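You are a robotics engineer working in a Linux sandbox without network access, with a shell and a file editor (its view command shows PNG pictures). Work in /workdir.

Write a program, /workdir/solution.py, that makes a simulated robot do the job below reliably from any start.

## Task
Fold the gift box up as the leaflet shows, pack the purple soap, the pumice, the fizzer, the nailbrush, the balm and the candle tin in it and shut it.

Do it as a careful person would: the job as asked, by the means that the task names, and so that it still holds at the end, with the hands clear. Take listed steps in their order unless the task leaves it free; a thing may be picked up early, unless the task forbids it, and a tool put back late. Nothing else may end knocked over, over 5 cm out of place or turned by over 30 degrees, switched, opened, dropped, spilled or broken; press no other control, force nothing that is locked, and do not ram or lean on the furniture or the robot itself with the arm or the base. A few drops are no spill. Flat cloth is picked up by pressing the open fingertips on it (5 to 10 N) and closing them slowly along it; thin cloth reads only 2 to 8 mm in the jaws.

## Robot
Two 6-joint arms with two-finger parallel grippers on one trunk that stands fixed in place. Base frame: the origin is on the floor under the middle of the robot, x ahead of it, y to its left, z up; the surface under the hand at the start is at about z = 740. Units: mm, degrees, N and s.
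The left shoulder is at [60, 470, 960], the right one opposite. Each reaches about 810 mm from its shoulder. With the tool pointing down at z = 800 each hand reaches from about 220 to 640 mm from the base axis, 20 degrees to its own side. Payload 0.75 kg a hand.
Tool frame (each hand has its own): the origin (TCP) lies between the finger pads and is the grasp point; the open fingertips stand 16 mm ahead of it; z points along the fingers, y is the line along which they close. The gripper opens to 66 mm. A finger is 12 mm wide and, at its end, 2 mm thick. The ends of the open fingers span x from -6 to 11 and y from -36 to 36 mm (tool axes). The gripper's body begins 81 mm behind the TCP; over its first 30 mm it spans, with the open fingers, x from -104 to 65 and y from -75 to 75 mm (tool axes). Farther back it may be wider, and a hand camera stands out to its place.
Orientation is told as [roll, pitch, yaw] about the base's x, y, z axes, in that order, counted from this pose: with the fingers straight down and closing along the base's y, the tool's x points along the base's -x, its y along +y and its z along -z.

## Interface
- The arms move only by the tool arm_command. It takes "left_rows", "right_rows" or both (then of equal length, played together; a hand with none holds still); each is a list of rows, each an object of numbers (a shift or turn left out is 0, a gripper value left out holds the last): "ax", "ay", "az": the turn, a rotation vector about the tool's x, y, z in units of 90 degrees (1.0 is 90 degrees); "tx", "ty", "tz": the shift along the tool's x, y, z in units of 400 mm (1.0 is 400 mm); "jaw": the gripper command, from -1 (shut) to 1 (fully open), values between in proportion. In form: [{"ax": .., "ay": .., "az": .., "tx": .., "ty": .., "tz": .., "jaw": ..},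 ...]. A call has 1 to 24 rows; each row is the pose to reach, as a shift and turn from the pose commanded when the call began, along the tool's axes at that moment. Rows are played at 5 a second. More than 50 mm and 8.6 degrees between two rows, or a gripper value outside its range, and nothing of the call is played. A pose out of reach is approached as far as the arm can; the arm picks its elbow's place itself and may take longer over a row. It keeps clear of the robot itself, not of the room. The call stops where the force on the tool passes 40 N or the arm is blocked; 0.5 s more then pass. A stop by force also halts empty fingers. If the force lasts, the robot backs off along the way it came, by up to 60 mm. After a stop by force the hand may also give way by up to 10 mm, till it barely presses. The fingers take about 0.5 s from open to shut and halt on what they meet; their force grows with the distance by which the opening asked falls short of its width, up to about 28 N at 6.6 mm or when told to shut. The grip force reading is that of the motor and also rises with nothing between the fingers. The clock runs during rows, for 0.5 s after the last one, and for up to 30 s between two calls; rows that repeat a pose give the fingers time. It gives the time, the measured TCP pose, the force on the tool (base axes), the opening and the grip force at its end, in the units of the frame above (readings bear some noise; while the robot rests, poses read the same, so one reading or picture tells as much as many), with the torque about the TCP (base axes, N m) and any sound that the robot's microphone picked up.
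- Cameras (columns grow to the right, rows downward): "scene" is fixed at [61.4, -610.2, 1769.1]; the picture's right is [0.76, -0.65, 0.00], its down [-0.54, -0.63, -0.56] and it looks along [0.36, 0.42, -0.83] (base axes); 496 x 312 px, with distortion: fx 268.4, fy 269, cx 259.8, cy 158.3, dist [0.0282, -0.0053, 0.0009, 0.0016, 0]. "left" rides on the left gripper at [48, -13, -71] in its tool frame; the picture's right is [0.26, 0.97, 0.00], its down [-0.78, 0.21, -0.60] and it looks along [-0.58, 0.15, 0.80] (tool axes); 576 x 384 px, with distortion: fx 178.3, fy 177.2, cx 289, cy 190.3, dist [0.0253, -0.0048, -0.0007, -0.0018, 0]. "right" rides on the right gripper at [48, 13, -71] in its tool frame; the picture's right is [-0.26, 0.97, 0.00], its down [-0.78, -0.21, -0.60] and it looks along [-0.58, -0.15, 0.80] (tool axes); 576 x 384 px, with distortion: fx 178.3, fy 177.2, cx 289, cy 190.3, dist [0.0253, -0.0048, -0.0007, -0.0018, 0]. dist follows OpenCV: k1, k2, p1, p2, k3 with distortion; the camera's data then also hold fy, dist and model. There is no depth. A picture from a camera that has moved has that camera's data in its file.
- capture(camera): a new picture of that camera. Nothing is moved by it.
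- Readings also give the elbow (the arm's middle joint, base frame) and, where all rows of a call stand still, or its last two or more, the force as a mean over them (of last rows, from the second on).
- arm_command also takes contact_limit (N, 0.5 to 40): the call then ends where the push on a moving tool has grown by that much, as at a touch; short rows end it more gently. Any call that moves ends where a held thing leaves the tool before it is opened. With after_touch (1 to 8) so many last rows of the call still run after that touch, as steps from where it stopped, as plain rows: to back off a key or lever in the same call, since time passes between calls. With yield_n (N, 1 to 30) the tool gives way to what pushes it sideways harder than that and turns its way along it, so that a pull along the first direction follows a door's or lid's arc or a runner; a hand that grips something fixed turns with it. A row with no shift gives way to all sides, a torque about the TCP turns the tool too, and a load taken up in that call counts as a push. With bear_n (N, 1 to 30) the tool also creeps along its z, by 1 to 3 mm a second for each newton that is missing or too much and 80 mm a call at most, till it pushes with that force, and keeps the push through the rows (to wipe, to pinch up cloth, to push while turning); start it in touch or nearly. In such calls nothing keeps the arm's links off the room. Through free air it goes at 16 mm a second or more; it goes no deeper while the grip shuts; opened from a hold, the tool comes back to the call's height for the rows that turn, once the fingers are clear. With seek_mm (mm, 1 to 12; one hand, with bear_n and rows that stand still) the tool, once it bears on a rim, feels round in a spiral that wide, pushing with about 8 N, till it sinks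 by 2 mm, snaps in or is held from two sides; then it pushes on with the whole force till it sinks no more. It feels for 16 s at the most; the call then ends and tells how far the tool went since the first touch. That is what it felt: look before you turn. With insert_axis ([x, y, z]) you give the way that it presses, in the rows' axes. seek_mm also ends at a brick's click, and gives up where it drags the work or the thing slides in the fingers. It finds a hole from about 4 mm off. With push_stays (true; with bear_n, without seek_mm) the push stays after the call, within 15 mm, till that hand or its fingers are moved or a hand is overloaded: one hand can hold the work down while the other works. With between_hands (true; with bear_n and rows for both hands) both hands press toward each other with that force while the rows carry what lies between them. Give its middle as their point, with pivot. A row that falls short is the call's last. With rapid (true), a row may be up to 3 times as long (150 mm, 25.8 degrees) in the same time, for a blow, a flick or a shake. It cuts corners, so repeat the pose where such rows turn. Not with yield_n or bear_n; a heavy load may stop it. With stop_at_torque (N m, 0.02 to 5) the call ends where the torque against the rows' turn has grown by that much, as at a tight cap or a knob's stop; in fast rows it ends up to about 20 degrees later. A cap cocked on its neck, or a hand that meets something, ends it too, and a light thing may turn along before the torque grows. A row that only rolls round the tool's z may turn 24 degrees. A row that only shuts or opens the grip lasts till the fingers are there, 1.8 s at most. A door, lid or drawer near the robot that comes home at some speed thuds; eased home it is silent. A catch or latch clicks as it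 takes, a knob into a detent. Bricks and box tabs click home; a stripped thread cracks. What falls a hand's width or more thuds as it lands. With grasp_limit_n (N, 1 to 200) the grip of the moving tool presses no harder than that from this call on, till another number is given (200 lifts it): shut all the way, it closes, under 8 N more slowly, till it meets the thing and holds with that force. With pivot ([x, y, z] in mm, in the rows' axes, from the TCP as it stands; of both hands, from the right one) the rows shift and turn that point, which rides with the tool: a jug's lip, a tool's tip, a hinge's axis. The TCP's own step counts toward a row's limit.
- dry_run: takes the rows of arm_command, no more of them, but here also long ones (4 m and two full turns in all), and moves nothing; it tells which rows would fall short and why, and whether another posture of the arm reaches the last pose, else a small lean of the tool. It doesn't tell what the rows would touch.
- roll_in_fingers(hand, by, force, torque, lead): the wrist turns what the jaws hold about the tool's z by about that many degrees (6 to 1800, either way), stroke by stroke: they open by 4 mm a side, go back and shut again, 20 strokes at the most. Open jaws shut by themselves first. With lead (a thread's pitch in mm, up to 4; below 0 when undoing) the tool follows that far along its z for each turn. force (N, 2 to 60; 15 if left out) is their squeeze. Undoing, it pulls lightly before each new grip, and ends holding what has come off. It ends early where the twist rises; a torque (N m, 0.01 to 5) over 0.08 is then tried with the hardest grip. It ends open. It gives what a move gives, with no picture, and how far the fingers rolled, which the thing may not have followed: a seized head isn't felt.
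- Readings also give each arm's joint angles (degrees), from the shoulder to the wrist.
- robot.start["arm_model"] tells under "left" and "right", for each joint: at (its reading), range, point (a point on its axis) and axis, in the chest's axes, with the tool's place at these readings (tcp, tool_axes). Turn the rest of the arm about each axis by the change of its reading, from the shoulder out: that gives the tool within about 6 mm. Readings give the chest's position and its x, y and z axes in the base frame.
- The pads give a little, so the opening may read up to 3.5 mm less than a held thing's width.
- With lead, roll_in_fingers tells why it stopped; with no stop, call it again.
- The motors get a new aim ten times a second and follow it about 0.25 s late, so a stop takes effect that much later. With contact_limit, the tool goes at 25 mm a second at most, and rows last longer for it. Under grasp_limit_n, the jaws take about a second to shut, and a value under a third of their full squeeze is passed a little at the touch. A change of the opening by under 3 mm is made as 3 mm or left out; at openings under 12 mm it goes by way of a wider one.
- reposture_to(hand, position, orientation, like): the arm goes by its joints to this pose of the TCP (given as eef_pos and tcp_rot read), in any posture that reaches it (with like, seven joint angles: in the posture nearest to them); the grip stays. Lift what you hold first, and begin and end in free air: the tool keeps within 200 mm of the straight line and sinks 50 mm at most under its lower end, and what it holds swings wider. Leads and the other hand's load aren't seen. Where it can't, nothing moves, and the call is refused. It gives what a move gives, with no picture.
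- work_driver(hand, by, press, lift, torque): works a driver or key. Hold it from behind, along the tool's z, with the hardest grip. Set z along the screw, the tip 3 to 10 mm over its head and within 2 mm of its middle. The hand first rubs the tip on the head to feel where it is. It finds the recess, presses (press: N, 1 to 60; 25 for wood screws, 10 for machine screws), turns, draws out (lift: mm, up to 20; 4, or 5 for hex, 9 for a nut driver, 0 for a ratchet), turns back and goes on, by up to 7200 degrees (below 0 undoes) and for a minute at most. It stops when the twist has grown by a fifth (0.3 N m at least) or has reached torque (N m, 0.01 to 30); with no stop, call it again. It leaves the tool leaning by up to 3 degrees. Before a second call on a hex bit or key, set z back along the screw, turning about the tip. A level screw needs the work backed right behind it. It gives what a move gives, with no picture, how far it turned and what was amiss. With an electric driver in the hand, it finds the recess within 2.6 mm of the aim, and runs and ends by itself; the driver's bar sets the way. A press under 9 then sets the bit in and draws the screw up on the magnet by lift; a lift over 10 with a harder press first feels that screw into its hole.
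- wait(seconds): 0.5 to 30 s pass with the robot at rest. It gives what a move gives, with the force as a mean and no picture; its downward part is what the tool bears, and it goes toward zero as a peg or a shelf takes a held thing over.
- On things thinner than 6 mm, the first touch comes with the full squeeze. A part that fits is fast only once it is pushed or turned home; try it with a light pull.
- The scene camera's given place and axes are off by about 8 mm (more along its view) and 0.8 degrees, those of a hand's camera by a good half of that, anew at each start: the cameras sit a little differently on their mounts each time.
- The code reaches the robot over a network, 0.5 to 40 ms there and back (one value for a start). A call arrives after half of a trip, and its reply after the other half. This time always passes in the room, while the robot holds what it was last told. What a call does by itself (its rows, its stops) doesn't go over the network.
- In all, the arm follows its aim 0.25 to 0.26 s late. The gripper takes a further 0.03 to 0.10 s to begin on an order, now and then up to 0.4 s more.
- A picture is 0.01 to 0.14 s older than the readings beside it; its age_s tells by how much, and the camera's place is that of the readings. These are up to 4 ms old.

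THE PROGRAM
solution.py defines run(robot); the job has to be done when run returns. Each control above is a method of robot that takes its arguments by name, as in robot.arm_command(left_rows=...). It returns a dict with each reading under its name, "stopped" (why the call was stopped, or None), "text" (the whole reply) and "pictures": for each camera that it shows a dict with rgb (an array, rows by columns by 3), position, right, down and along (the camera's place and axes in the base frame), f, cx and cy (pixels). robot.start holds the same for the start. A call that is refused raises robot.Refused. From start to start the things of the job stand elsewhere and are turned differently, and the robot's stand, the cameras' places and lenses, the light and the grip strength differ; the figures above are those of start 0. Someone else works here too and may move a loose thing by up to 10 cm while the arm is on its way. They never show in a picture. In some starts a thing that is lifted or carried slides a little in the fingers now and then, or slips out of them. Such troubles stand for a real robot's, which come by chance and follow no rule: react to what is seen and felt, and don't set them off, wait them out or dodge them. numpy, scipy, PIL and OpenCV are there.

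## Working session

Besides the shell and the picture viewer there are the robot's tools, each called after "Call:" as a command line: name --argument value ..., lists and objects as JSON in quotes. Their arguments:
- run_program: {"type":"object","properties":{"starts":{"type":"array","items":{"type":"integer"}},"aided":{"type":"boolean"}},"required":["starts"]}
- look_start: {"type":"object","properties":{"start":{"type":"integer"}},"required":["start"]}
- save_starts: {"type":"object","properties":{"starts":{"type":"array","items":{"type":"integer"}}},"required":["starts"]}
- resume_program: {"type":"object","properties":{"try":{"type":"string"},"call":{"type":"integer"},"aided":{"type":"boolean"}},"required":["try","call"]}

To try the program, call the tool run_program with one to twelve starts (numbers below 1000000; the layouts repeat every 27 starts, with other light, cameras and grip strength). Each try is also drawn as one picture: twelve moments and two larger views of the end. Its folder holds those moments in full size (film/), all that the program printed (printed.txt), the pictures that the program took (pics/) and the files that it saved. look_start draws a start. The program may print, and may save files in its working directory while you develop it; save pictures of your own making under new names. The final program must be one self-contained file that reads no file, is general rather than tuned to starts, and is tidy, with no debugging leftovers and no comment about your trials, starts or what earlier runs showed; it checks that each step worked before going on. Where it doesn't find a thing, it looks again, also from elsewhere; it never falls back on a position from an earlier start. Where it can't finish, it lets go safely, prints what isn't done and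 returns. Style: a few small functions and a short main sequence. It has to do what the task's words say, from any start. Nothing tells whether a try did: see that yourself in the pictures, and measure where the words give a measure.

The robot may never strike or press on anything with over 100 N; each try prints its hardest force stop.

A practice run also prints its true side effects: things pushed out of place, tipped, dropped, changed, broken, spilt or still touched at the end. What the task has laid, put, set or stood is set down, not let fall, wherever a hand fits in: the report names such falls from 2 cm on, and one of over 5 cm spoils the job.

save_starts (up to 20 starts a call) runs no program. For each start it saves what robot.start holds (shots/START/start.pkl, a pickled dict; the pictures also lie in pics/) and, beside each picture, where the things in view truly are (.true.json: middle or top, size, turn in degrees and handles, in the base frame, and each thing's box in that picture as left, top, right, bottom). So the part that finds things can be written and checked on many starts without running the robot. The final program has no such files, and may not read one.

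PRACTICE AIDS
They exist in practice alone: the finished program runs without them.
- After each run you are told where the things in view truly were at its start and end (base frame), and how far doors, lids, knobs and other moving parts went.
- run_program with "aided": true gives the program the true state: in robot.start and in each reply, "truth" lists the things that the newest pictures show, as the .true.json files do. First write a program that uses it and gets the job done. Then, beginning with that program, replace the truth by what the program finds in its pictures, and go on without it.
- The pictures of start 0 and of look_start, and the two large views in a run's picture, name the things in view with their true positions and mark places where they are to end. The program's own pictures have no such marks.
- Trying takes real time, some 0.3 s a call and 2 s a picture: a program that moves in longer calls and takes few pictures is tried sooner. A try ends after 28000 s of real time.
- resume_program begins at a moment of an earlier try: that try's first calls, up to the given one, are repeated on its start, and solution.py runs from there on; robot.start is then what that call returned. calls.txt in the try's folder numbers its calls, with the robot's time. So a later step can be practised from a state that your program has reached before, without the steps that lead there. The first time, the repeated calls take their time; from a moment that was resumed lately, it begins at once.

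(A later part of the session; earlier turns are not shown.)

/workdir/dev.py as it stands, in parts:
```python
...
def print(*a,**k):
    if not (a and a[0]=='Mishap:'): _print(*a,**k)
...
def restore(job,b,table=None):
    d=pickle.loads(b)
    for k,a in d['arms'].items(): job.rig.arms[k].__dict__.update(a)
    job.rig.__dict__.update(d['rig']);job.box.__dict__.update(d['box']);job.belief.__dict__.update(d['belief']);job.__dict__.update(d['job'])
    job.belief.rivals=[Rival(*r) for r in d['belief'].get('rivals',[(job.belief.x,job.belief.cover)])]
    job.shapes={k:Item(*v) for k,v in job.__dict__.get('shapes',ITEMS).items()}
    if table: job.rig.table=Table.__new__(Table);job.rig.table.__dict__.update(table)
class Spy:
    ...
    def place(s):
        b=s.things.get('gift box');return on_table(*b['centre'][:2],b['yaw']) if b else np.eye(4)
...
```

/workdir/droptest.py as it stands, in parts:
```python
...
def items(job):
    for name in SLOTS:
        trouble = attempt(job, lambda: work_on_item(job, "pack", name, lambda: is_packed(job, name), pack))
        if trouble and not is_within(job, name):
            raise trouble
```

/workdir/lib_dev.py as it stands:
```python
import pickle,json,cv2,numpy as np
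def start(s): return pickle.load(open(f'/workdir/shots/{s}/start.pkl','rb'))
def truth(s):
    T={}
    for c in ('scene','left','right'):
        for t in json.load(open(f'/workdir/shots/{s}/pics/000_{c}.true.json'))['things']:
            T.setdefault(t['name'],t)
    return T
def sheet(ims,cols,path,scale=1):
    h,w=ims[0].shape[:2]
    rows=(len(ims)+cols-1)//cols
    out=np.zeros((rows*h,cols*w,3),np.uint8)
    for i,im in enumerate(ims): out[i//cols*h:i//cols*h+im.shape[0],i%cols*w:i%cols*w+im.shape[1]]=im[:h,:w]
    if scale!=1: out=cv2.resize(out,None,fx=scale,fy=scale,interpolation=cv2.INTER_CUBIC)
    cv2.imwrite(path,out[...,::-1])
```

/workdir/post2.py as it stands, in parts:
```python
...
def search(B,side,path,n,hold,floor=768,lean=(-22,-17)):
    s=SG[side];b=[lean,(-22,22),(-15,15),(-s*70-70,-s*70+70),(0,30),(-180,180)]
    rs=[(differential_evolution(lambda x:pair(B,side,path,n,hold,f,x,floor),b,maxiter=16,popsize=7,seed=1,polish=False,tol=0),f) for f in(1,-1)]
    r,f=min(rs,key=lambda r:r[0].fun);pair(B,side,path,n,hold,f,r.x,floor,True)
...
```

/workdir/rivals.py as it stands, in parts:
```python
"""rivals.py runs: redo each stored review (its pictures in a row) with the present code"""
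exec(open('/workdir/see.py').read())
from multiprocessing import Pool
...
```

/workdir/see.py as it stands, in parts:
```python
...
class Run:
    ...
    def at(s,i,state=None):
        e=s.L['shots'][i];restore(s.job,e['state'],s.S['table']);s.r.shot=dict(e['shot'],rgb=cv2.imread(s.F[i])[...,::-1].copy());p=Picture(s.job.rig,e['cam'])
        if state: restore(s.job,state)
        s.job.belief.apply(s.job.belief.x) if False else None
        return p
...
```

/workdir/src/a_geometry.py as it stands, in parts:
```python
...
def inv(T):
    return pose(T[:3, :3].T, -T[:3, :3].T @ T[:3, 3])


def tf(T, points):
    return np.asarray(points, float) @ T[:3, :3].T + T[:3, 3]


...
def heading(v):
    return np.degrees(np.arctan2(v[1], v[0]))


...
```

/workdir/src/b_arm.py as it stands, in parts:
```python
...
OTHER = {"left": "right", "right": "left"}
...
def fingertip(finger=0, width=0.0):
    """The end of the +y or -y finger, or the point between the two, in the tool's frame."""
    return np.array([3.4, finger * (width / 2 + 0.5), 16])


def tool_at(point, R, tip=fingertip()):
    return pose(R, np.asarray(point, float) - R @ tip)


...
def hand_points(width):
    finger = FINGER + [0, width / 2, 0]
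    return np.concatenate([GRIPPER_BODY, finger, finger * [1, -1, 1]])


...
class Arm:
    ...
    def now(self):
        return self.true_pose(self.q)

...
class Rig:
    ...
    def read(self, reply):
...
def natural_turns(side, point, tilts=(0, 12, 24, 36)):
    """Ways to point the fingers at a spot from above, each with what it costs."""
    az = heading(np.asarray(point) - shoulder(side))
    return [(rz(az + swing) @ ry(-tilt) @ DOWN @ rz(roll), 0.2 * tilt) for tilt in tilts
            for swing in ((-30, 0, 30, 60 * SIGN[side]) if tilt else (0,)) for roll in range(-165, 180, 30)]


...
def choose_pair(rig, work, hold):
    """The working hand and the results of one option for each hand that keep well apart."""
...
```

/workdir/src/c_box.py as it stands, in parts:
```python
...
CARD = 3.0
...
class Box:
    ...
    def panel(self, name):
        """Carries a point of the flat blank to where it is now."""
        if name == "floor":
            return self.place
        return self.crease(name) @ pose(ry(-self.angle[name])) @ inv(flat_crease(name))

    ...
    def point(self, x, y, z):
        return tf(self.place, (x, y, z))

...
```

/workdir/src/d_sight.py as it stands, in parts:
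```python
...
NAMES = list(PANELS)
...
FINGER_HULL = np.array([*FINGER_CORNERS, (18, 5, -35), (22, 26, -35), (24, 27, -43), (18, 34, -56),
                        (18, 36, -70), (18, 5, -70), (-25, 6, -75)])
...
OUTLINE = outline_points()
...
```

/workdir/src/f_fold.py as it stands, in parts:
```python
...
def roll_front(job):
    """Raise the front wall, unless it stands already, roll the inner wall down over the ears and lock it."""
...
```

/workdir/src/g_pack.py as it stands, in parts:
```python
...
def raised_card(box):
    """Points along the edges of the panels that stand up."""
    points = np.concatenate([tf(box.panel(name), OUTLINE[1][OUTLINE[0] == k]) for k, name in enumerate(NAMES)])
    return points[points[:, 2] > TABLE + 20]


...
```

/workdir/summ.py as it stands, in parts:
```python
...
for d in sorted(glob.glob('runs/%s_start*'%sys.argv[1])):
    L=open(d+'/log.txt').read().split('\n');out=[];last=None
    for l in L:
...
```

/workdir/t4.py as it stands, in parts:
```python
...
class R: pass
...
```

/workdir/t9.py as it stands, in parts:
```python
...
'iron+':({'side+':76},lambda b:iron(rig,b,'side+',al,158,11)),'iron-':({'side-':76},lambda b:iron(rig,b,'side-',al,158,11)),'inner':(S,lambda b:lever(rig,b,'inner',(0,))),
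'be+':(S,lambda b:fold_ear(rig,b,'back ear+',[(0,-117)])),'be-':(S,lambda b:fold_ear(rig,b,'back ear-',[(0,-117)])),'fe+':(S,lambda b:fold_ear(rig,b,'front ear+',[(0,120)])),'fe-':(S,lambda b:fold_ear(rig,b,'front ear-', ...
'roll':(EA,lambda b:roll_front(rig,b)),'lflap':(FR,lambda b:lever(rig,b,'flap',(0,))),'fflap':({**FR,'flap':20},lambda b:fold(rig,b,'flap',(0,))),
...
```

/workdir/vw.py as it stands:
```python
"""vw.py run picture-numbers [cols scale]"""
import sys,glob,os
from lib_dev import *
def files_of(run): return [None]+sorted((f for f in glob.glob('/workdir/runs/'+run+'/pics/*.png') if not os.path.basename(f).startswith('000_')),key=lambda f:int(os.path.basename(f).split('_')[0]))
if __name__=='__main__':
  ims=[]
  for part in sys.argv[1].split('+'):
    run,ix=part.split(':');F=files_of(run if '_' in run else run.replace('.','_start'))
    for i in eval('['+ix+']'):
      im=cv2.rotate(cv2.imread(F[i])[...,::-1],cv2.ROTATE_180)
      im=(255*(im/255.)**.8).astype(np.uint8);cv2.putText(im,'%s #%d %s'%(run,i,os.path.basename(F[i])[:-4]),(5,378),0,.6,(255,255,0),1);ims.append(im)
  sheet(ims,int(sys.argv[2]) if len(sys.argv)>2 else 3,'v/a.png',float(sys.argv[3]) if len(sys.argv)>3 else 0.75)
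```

View /workdir/v/b.png

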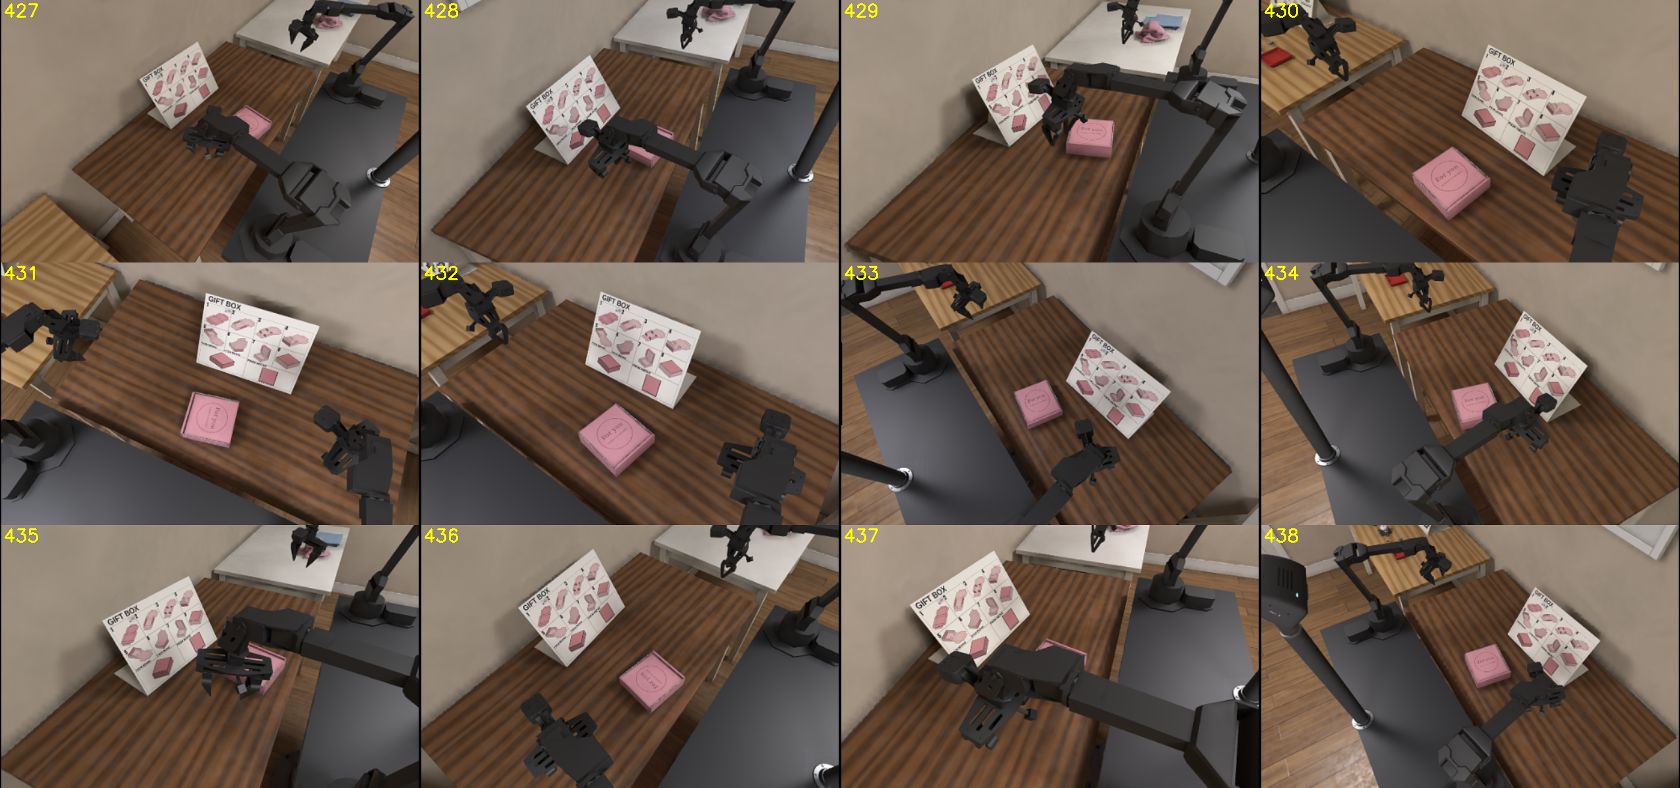

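```bash
cd /workdir; python3 - <<'E'
import sys,cv2,numpy as np
from lib_dev import sheet
from vw import files_of
ims=[]
for run,ix in (('428',(-10,-6,-5)),('427',(-1,-2,-3)),('435',(-1,-2,-3)),('437',(-1,-2,-3)),('429',(-1,-2,-3)),('428',(-1,-2,-3))):
    F=files_of('097_start'+run)
    for i in ix:
        im=cv2.rotate(cv2.imread(F[i])[...,::-1],cv2.ROTATE_180);im=(255*(im/255.)**.8).astype(np.uint8);cv2.putText(im,'%s %d'%(run,i),(5,378),0,.8,(255,255,0),2);ims.append(im)
sheet(ims,6,'v/a.png',0.52)
E
```

```text
(no output)
```

View /workdir/v/a.png

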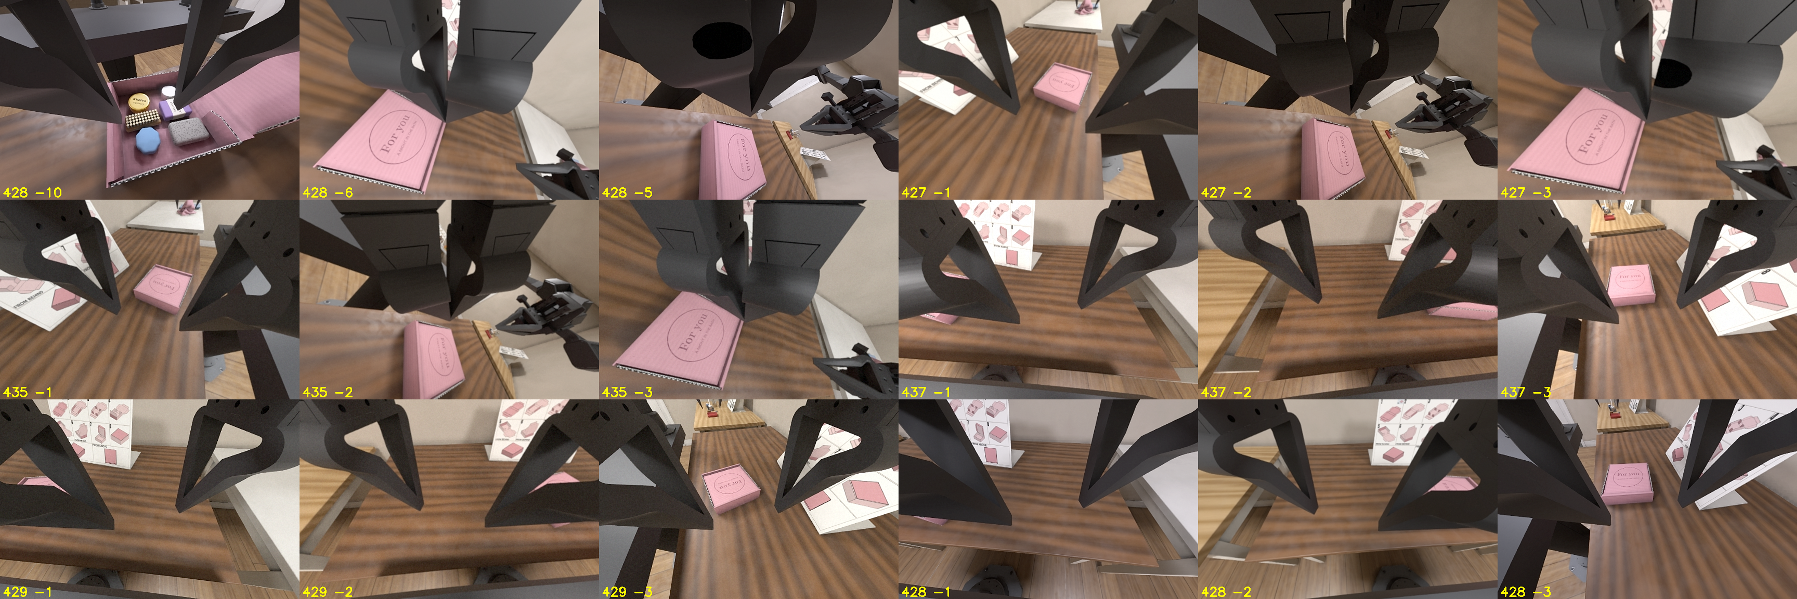

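```bash
cd /workdir; cat > /tmp/ear.py <<'E'
import sys,glob,re
sys.path.insert(0,'/workdir')
exec(open('/workdir/see.py').read())
rows=[]
for d in sorted(glob.glob('runs/0[789]*_start*')):
    if int(d[5:8]) not in (74,80,82,92): continue
    try: R=Run(d[5:].replace('_start','.'))
    except Exception: continue
    log=open(d+'/log.txt').read()
    m=re.search(r' roll (left|right) .*\n(?:.*\n)*?.*fit check #\d+ .*\n(?:.*\n)*?.*fit check #(\d+) ',log)
    if not m: continue
    i=int(m[2]);p=R.at(i);h=R.job.rig.arms[OTHER[m[1]]];box=R.job.box
    T=inv(box.place)@h.now()
    def last(k,j,step):
        while j in R.L['shots'] and k not in R.L['shots'][j]['fresh']: j+=step
        return R.L['shots'][j]['ang'][k] if j in R.L['shots'] else np.nan
    ears=np.concatenate([tf(box.panel(n),OUTLINE[1][OUTLINE[0]==NAMES.index(n)]) for n in ('back ear+','back ear-')])
    dist=cKDTree(ears).query(tf(h.now(),hand_points(0)))[0].min()
    fin=np.concatenate([tf(h.now(),FINGER_HULL*[1,s,1]) for s in (1,-1)])
    eq=ConvexHull(fin).equations;sd=(ears@eq[:,:3].T+eq[:,3]).max(1).min()
    rows.append((min(last('back ear+',i+3,1),last('back ear-',i+3,1)),d[5:].replace('_start','.'),min(last('back ear+',i-2,-1),last('back ear-',i-2,-1)),min(last('back ear+',i,1),last('back ear-',i,1)),dist,sd,*tf(T,fingertip())[:2],*T[:3,2],heading(T[:3,0])))
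rows.sort()
for r in rows[:12]+rows[12::3]: print('later %.0f %-8s before %.0f at %.0f dist %.0f hull %.0f tip %.0f %.0f dir %.2f %.2f %.2f xhead %.0f'%r)
print(tf(inv(box.place),ears).min(0),tf(inv(box.place),ears).max(0),abs(tf(inv(box.place),ears)[:,0]).min())
E
python3 /tmp/ear.py
```

```text
later 78 092.408  before 89 at 78 dist 3 hull 5 tip -0 55 dir 0.24 -0.33 -0.91 xhead -70
later 79 074.78   before 89 at 79 dist 3 hull 5 tip 0 55 dir -0.24 -0.33 -0.91 xhead -110
later 80 074.60   before 89 at 81 dist 3 hull 6 tip -0 55 dir 0.24 -0.33 -0.91 xhead -70
later 81 080.314  before 89 at 85 dist 4 hull 6 tip -1 56 dir -0.24 -0.33 -0.91 xhead -110
later 81 082.335  before 88 at 81 dist 3 hull 5 tip -0 56 dir 0.25 -0.32 -0.91 xhead -69
later 81 092.426  before 89 at 81 dist 4 hull 4 tip 0 56 dir 0.24 -0.33 -0.91 xhead -71
later 81 074.103  before 88 at 81 dist 3 hull 6 tip -0 55 dir 0.24 -0.33 -0.91 xhead -71
later 82 092.406  before 88 at 82 dist 3 hull 6 tip 0 55 dir 0.24 -0.33 -0.91 xhead -70
later 82 082.325  before 88 at 82 dist 3 hull 4 tip -1 55 dir 0.24 -0.33 -0.91 xhead -70
later 82 074.61   before 89 at 82 dist 4 hull 5 tip -1 55 dir 0.24 -0.34 -0.91 xhead -71
later 82 092.410  before 89 at 82 dist 4 hull 4 tip -1 56 dir 0.24 -0.33 -0.91 xhead -70
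later 83 080.304  before 88 at 83 dist 3 hull 5 tip -1 55 dir 0.24 -0.33 -0.91 xhead -70
later 83 080.311  before 89 at 83 dist 1 hull 4 tip -2 54 dir 0.24 -0.33 -0.91 xhead -71
later 86 082.327  before 89 at 86 dist 4 hull 14 tip -1 55 dir 0.04 -0.40 -0.92 xhead -68
later 88 092.416  before 88 at 88 dist 8 hull 16 tip -0 55 dir 0.04 -0.40 -0.91 xhead -101
later 88 092.420  before 88 at 88 dist 7 hull 16 tip -1 55 dir 0.05 -0.40 -0.91 xhead -100
later 88 074.68   before 88 at 88 dist 9 hull 16 tip -0 56 dir 0.05 -0.40 -0.91 xhead -101
later 88 074.58   before 88 at 88 dist 3 hull 20 tip -2 56 dir 0.19 -0.10 -0.98 xhead -11
later 88 092.418  before 89 at 89 dist 7 hull 16 tip -2 54 dir 0.05 -0.40 -0.91 xhead -100
later 89 080.307  before 89 at 89 dist 9 hull 15 tip 1 57 dir 0.05 -0.40 -0.91 xhead -100
later 89 080.301  before 89 at 89 dist 9 hull 16 tip -0 56 dir 0.05 -0.40 -0.91 xhead -101
later 89 080.317  before 89 at 89 dist 8 hull 16 tip -0 55 dir 0.05 -0.41 -0.91 xhead -101
later 89 092.422  before 89 at 89 dist 9 hull 16 tip -1 56 dir -0.05 -0.40 -0.91 xhead -80Traceback (most recent call last):
  File "/tmp/ear.py", line 24, in <module>
    print(tf(inv(box.place),ears).min(0),tf(inv(box.place),ears).max(0),abs(tf(inv(box.place),ears)[:,0]).min())
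    ~~~~~^^^^^^^^^^^^^^^^^^^^^^^^^^^^^^^^^^^^^^^^^^^^^^^^^^^^^^^^^^^^^^^^^^^^^^^^^^^^^^^^^^^^^^^^^^^^^^^^^^^^^^^
  File "<string>", line 13, in print
ValueError: The truth value of an array with more than one element is ambiguous. Use a.any() or a.all()
```

```bash
cd /workdir; cat > /tmp/hold.py <<'E'
import sys,glob,re
sys.path.insert(0,'/workdir')
exec(open('/workdir/see.py').read())
class Stop(Exception): pass
LOG=[]
note=lambda *a:LOG.append(a)
def take_places(job, options, spots, jaw, floor, press):
    rig, box = job.rig, job.box
    card = cKDTree(raised_card(box))
    fingers=np.concatenate([FINGER_HULL*[1,s,1] for s in (1,-1)])
    o=''
    for w in (0,W):
        def holds(hand):
            return [([T], cost + w*max(0,12-np.min(card.query(tf(T, hand_points(0)))[0])), 0, floor, (spot, R))
                for spot in spots for R, cost in natural_turns(hand, box.point(*spot, 0)) for T in [tool_at(box.point(*spot, CARD), R)]]
        side, (start, way), (spot, R) = choose_pair(rig, options, holds)
        T=tool_at(box.point(*spot, CARD/2), R)
        eq=ConvexHull(tf(T,fingers)).equations;sd=(card.data@eq[:,:3].T+eq[:,3]).max(1).min()
        D=box.place[:3,:3].T@R
        o+=' | %s v%d dir %.2f %.2f x%4.0f hull %2.0f d %.0f'%(LOG[-1][0][:1]+LOG[-1][0][4:],spot[1],*D[:2,2],heading(D[:,0]),sd,np.min(card.query(tf(T, hand_points(0)))[0]))
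    raise Stop(o)
W=float(sys.argv[1])
for d in sorted(glob.glob('runs/0[89]*_start*'))[int(sys.argv[2])::2]:
    if int(d[5:8]) not in (82,92): continue
    R=Run(d[5:].replace('_start','.'))
    ks=[k for k,v in R.S['marks'].items() if v[0].startswith('roll') and pickle.loads(v[1])['box']['angle']['inner']>5]
    restore(R.job,R.S['marks'][ks[-1]][1],R.S['table'])
    try: roll_front(R.job)
    except Exception as e: print(d[5:].replace('_start','.'),str(e))
E
export OMP_NUM_THREADS=1 OPENBLAS_NUM_THREADS=1; (python3 /tmp/hold.py 2 0 > /tmp/h0 & python3 /tmp/hold.py 2 1 >/tmp/h1; wait); cat /tmp/h0 /tmp/h1
```

```text
082.314  | l gap 19 room 18 30 v55 dir -0.02 -0.21 x -80 hull 22 d 6 | l gap 18 room 18 26 v55 dir -0.12 -0.17 x -79 hull 21 d 9Traceback (most recent call last):
  File "/tmp/hold.py", line 27, in <module>
    restore(R.job,R.S['marks'][ks[-1]][1],R.S['table'])
                               ~~^^^^
IndexError: list index out of range
Traceback (most recent call last):
  File "/tmp/hold.py", line 27, in <module>
    restore(R.job,R.S['marks'][ks[-1]][1],R.S['table'])
                               ~~^^^^
IndexError: list index out of range
```

```bash
cd /workdir; python3 - <<'E'
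s=open('/tmp/hold.py').read()
s=s.replace("""    ks=[k for k,v in R.S['marks'].items() if v[0].startswith('roll') and pickle.loads(v[1])['box']['angle']['inner']>5]
    restore(R.job,R.S['marks'][ks[-1]][1],R.S['table'])
""","""    m=re.search(r' roll (left|right) .*\\n(?:.*\\n)*?.*fit check #(\\d+) ',open(d+'/log.txt').read())
    if not m: continue
    R.at(int(m[2]))
""")
open('/tmp/hold.py','w').write(s)
E
export OMP_NUM_THREADS=1 OPENBLAS_NUM_THREADS=1; (python3 /tmp/hold.py 2 0 > /tmp/h0 & python3 /tmp/hold.py 2 1 >/tmp/h1; wait); cat /tmp/h0 /tmp/h1
```

```text
082.314  | l gap 14 room 28 11 v55 dir -0.04 -0.40 x -80 hull 15 d 8 | l gap 14 room 28 11 v55 dir -0.04 -0.40 x -80 hull 15 d 8
082.326  | rt gap 21 room 13 11 v55 dir 0.24 -0.33 x -69 hull  4 d 5 | rt gap 6 room 13 11 v35 dir 0.24 -0.33 x -71 hull 13 d 12
082.330  | rt gap 21 room 14 11 v55 dir 0.05 -0.40 x -67 hull 13 d 4 | rt gap 6 room 14 11 v35 dir 0.23 -0.33 x -71 hull 14 d 13
082.335  | rt gap 21 room 12 11 v55 dir 0.25 -0.32 x -69 hull  4 d 5 | rt gap 6 room 12 11 v35 dir 0.24 -0.33 x -70 hull 13 d 12
082.339  | rt gap 14 room 28 11 v55 dir 0.04 -0.40 x-100 hull 15 d 7 | rt gap 14 room 28 11 v55 dir 0.04 -0.40 x-100 hull 15 d 7
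092.408  | rt gap 21 room 12 11 v55 dir 0.24 -0.33 x -69 hull  4 d 5 | rt gap 6 room 12 11 v35 dir 0.24 -0.33 x -71 hull 13 d 12
092.412  | rt gap 14 room 28 11 v55 dir 0.04 -0.40 x-100 hull 15 d 7 | rt gap 14 room 28 11 v55 dir 0.04 -0.40 x-100 hull 15 d 7
092.416  | rt gap 14 room 28 11 v55 dir 0.04 -0.40 x-101 hull 15 d 7 | rt gap 14 room 28 11 v55 dir 0.04 -0.40 x-101 hull 15 d 7
092.420  | rt gap 14 room 28 11 v55 dir 0.05 -0.40 x -99 hull 15 d 6 | rt gap 14 room 28 11 v55 dir 0.05 -0.40 x -99 hull 15 d 6
092.424  | rt gap 21 room 12 11 v55 dir 0.04 -0.40 x -68 hull 13 d 5 | rt gap 16 room 12 11 v55 dir 0.04 -0.40 x-100 hull 14 d 7
092.426  | rt gap 14 room 28 11 v55 dir 0.24 -0.33 x -71 hull  4 d 3 | rt gap 14 room 28 11 v55 dir 0.04 -0.40 x-101 hull 15 d 7
082.322  | rt gap 14 room 28 11 v55 dir 0.05 -0.40 x-100 hull 15 d 8 | rt gap 14 room 28 11 v55 dir 0.05 -0.40 x-100 hull 15 d 8
082.325  | rt gap 21 room 12 11 v55 dir 0.24 -0.33 x -70 hull  4 d 4 | rt gap 6 room 12 11 v35 dir 0.04 -0.40 x -68 hull 16 d 14
082.327  | rt gap 21 room 12 11 v55 dir 0.05 -0.40 x -67 hull 14 d 6 | rt gap 6 room 12 11 v35 dir 0.23 -0.33 x -71 hull 13 d 12
082.332  | rt gap 21 room 14 11 v55 dir 0.04 -0.40 x -67 hull 14 d 6 | rt gap 17 room 14 11 v55 dir 0.04 -0.40 x-100 hull 14 d 8
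082.338  | rt gap 14 room 28 11 v55 dir 0.05 -0.40 x-100 hull 15 d 7 | rt gap 14 room 28 11 v55 dir 0.05 -0.40 x-100 hull 15 d 7
092.406  | rt gap 21 room 12 11 v55 dir 0.24 -0.33 x -70 hull  4 d 5 | rt gap 6 room 12 11 v35 dir 0.24 -0.33 x -71 hull 13 d 12
092.410  | rt gap 21 room 12 11 v55 dir 0.24 -0.33 x -70 hull  4 d 5 | rt gap 6 room 12 11 v35 dir 0.24 -0.33 x -71 hull 13 d 12
092.414  | l gap 5 room 8 30 v55 dir -0.19 -0.09 x-171 hull 19 d 2 | l gap 5 room 8 11 v35 dir -0.23 -0.34 x-108 hull 12 d 11
092.418  | rt gap 14 room 28 11 v55 dir 0.05 -0.40 x-100 hull 15 d 7 | rt gap 14 room 28 11 v55 dir 0.05 -0.40 x-100 hull 15 d 7
092.422  | l gap 15 room 28 11 v55 dir -0.05 -0.40 x -80 hull 14 d 8 | l gap 15 room 28 11 v55 dir -0.05 -0.40 x -80 hull 14 d 8
092.425  | rt gap 21 room 16 11 v55 dir 0.24 -0.33 x -70 hull  4 d 4 | rt gap 6 room 16 11 v35 dir 0.24 -0.33 x -71 hull 14 d 13
```

```bash
cd /workdir && cmp solution.py old/solution_097.py && echo same && wc solution.py && python3 -m py_compile solution.py && grep -nE "open\(|pickle|np\.load|imread|truth|start ?[0-9]|trial|debug|TODO" solution.py | head; grep -n "^def run" -A48 solution.py; sed -n 1,30p solution.py
```

```text
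same
 1931 12092 94170 solution.py
1925:def run(robot):
1926-    job = Job(robot)
1927-    for k, step in enumerate(STEPS):
1928-        if all(attempt(job, lambda: step(job)) for _ in range(2)):
1929-            print("Not done:", ", ".join(left.__name__.replace("_", " ") for left in STEPS[k:]))
1930-            break
1931-    attempt(job, job.rig.travel)
"""Fold up a mailer box, pack six things in it and shut it.

The hand cameras keep a model of the box and of the arms' errors up to date. Every step is planned on that model,
with whichever hand has the most room, and is repeated until the pictures show it done.
"""
import itertools
import re
from collections import namedtuple

import cv2
import numpy as np
from scipy.spatial import ConvexHull, cKDTree
from scipy.spatial.transform import Rotation


# ---------------------------------------------------------------- geometry

TABLE = 740.0
DOWN = np.diag([-1.0, 1.0, -1.0])
ZERO = np.zeros(3)


def rx(a):
    c, s = np.cos(np.radians(a)), np.sin(np.radians(a))
    return np.array([[1, 0, 0], [0, c, -s], [0, s, c]])


def ry(a):
    c, s = np.cos(np.radians(a)), np.sin(np.radians(a))
    return np.array([[c, 0, s], [0, 1, 0], [-s, 0, c]])
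```

```bash
cd /workdir && ls; ls runs | tail -14; ls v | head -30; ls start0 start0/pics
```

```text
__pycache__
build.py
cal1.py
cal2.py
caps.py
dev.py
dev0.py
drift.py
droptest.py
ex.py
fake.py
feas.py
flatfit.py
geo.py
id1.py
id2.py
inbox.py
kin.py
lay.py
lib_dev.py
margins.py
mot.py
old
pics
post.py
post2.py
post3.py
replay.py
rivals.py
runs
see.py
shape1.py
shape2.py
shots
solution.py
src
start0
stiff.py
stiff2.py
summ.py
t1.py
t10.py
t11.py
t12.py
t13.py
t14.py
t15.py
t2.py
t3.py
t4.py
t5.py
t6.py
t7.py
t8.py
t9.py
tr.py
unsure.py
v
vw.py
xp.py
095_start422
096_start422
097_start427
097_start428
097_start429
097_start430
097_start431
097_start432
097_start433
097_start434
097_start435
097_start436
097_start437
097_start438
a.png
b.png
c.png
mean.png
start0:
pics

start0/pics:
000_left.json
000_left.png
000_right.json
000_right.png
000_scene.json
000_scene.png
```

View /workdir/start0/pics/000_scene.png

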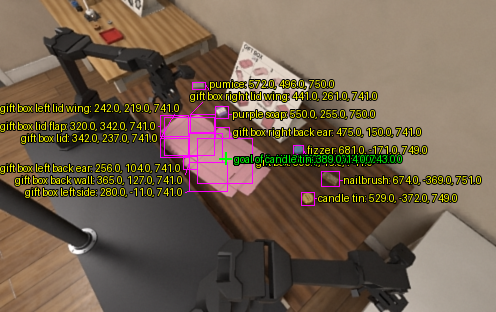

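```bash
cd /workdir && cat src/h_main.py; ls pics | head -20; ls old | head -50; wc -l src/*
```

```text
# ---------------------------------------------------------------- the job

# Where the hands have room for each kind of work, for a blank whose lid lies to the left.
HOMES = {"sides": (395, -70, 0), "back ears": (365, 25, 0), "front ears": (365, -25, 0), "front": (398, -45, 0),
         "lid": (410, -10, -3), "packing": (402, 6, -9)}


def home(box, key):
    x, y, yaw = HOMES[key]
    return on_table(x, y, yaw) if box.place[0, 0] > 0 else on_table(x, -y, 180 - yaw)


def is_home(box, key, limits):
    """Whether the box is within these limits of a home: across, along and in its turn."""
    return (abs(untwist(inv(box.place) @ home(box, key))[[0, 1, 5]]) < limits).all()


def attempt(job, act):
    """Try a step; gives the trouble that ended it, if any, with the hands freed."""
    try:
        act()
    except Trouble as trouble:
        note("no room" if isinstance(trouble, NoRoom) else "TROUBLE", trouble)
        if not isinstance(trouble, NoRoom):
            print("Mishap:", trouble)
        job.rig.free()
        return trouble


def make_room(job, place):
    """Move the box, with whatever lies in it, to one of its homes."""
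    move = carry if max(map(job.box.angle.get, SIDES)) > PRISED else slide
    contents = {name: inv(job.box.place) @ job.items[name] for name in job.items if is_within(job, name)}
    attempt(job, lambda: move(job, home(job.box, place)))
    job.review()
    job.items.update({name: job.box.place @ spot for name, spot in contents.items()})


def work_on_box(job, what, place, done, act):
    """Do a step until it shows as done; where the hands lack room, the box is moved."""
    job.wary = True
    for _ in range(7):
        if done():
            return
        mark(job, what)
        trouble = attempt(job, act)
        job.review()
        if isinstance(trouble, NoRoom):
            make_room(job, place)
    if not done():
        raise Trouble("could not " + what)


def work_on_item(job, what, name, done, act):
    """Move a thing until it shows where it belongs; after a mishap it is looked for anew."""
    job.wary = True
    if name not in job.items:
        job.seek(name)
    for _ in range(7):
        if done():
            return
        mark(job, what + " " + name)
        trouble = attempt(job, lambda: act(job, name))
        if isinstance(trouble, NoRoom) and act is pack:
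            make_room(job, "packing")
        elif trouble:
            job.seek(name)
    if not done():
        raise Trouble("could not %s the %s" % (what, name))


def bend(job, name, place, goal, press=0):
    """Prise a panel up, fold it and iron its crease, as far as it takes to make it stay at the goal."""
    angle = job.box.angle

    def act():
        if angle[name] < PRISED:
            lever(job, name)
        elif angle[name] < 65:
            fold(job, name)
        else:
            iron(job, name, 158, press)

    work_on_box(job, "fold up the " + name, place, lambda: angle[name] >= goal, act)


def clear_table(job):
    for name in sorted(ITEMS, key=lambda name: -job.items[name][0, 3] if name in job.items else 0):
        work_on_item(job, "put aside", name, lambda: is_handy(job, job.items[name][:3, 3]), park)


def fold_sides(job):
    box = job.box
    work_on_box(job, "prise up a side", "sides", lambda: max(map(box.angle.get, SIDES)) > PRISED, lambda: lever(job, *SIDES))
    if max(map(box.angle.get, SIDES)) < 65:
        work_on_box(job, "straighten the blank", "sides", lambda: is_home(box, "sides", (20, 40, 8)), lambda: carry(job, home(box, "sides")))
    for goal, name in itertools.product((PRISED, 82), SIDES):
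        bend(job, name, "sides", goal, 11)


def fold_front(job):
    angle = job.box.angle

    def act():
        if angle["front"] < 18:
            bend(job, "inner", "front", PRISED)
        roll_front(job)

    bend(job, "inner", "front", PRISED)
    for end in ("back", "front"):
        for name in (end + " ear+", end + " ear-"):
            work_on_box(job, "fold in the " + name, end + " ears", lambda: angle[name] > 75, lambda: fold_ear(job, name))
    work_on_box(job, "roll the front wall", "front", lambda: job.rig.clicks >= 2, act)


def fold_lid(job):
    angle = job.box.angle

    def act():
        if min(map(angle.get, WINGS)) < 75:
            for goal, name in itertools.product((PRISED, 86), WINGS):
                bend(job, name, "lid", goal, 5)
        raise_back(job)

    bend(job, "flap", "lid", 65)
    work_on_box(job, "raise the back wall", "lid", lambda: angle["back"] > 24, act)


def pack_things(job):
    for _ in range(3):
        if not is_home(job.box, "packing", (14, 18, 5)):
            make_room(job, "packing")
    for name in SLOTS:
        trouble = attempt(job, lambda: work_on_item(job, "pack", name, lambda: is_packed(job, name), pack))
        if trouble and not is_within(job, name):
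            raise trouble


def shut_box(job):
    angle = job.box.angle

    def act():
        if 10 < angle["back"] + angle["lid"] < 60 and attempt(job, lambda: seat_tabs(job)):
            job.review()
        move = shut_lid if angle["back"] > 10 else raise_back
        move(job)

    work_on_box(job, "shut the lid", "packing", lambda: angle["back"] + angle["lid"] > 175, act)


STEPS = [Job.survey, clear_table, fold_sides, fold_front, fold_lid, pack_things, shut_box]


def run(robot):
    job = Job(robot)
    for k, step in enumerate(STEPS):
        if all(attempt(job, lambda: step(job)) for _ in range(2)):
            print("Not done:", ", ".join(left.__name__.replace("_", " ") for left in STEPS[k:]))
            break
    attempt(job, job.rig.travel)
dev_068.py
dev_069.py
e_fold_v1.py
e_fold_v2.py
fake_069.py
solution_076.py
solution_088.py
solution_097.py
src_068
src_070
src_073x
src_074
src_076
src_081
src_088
src_092
src_097
   84 src/a_geometry.py
  427 src/b_arm.py
   72 src/c_box.py
  391 src/d_sight.py
  131 src/e_look.py
  484 src/f_fold.py
  210 src/g_pack.py
  161 src/h_main.py
 1960 total
```

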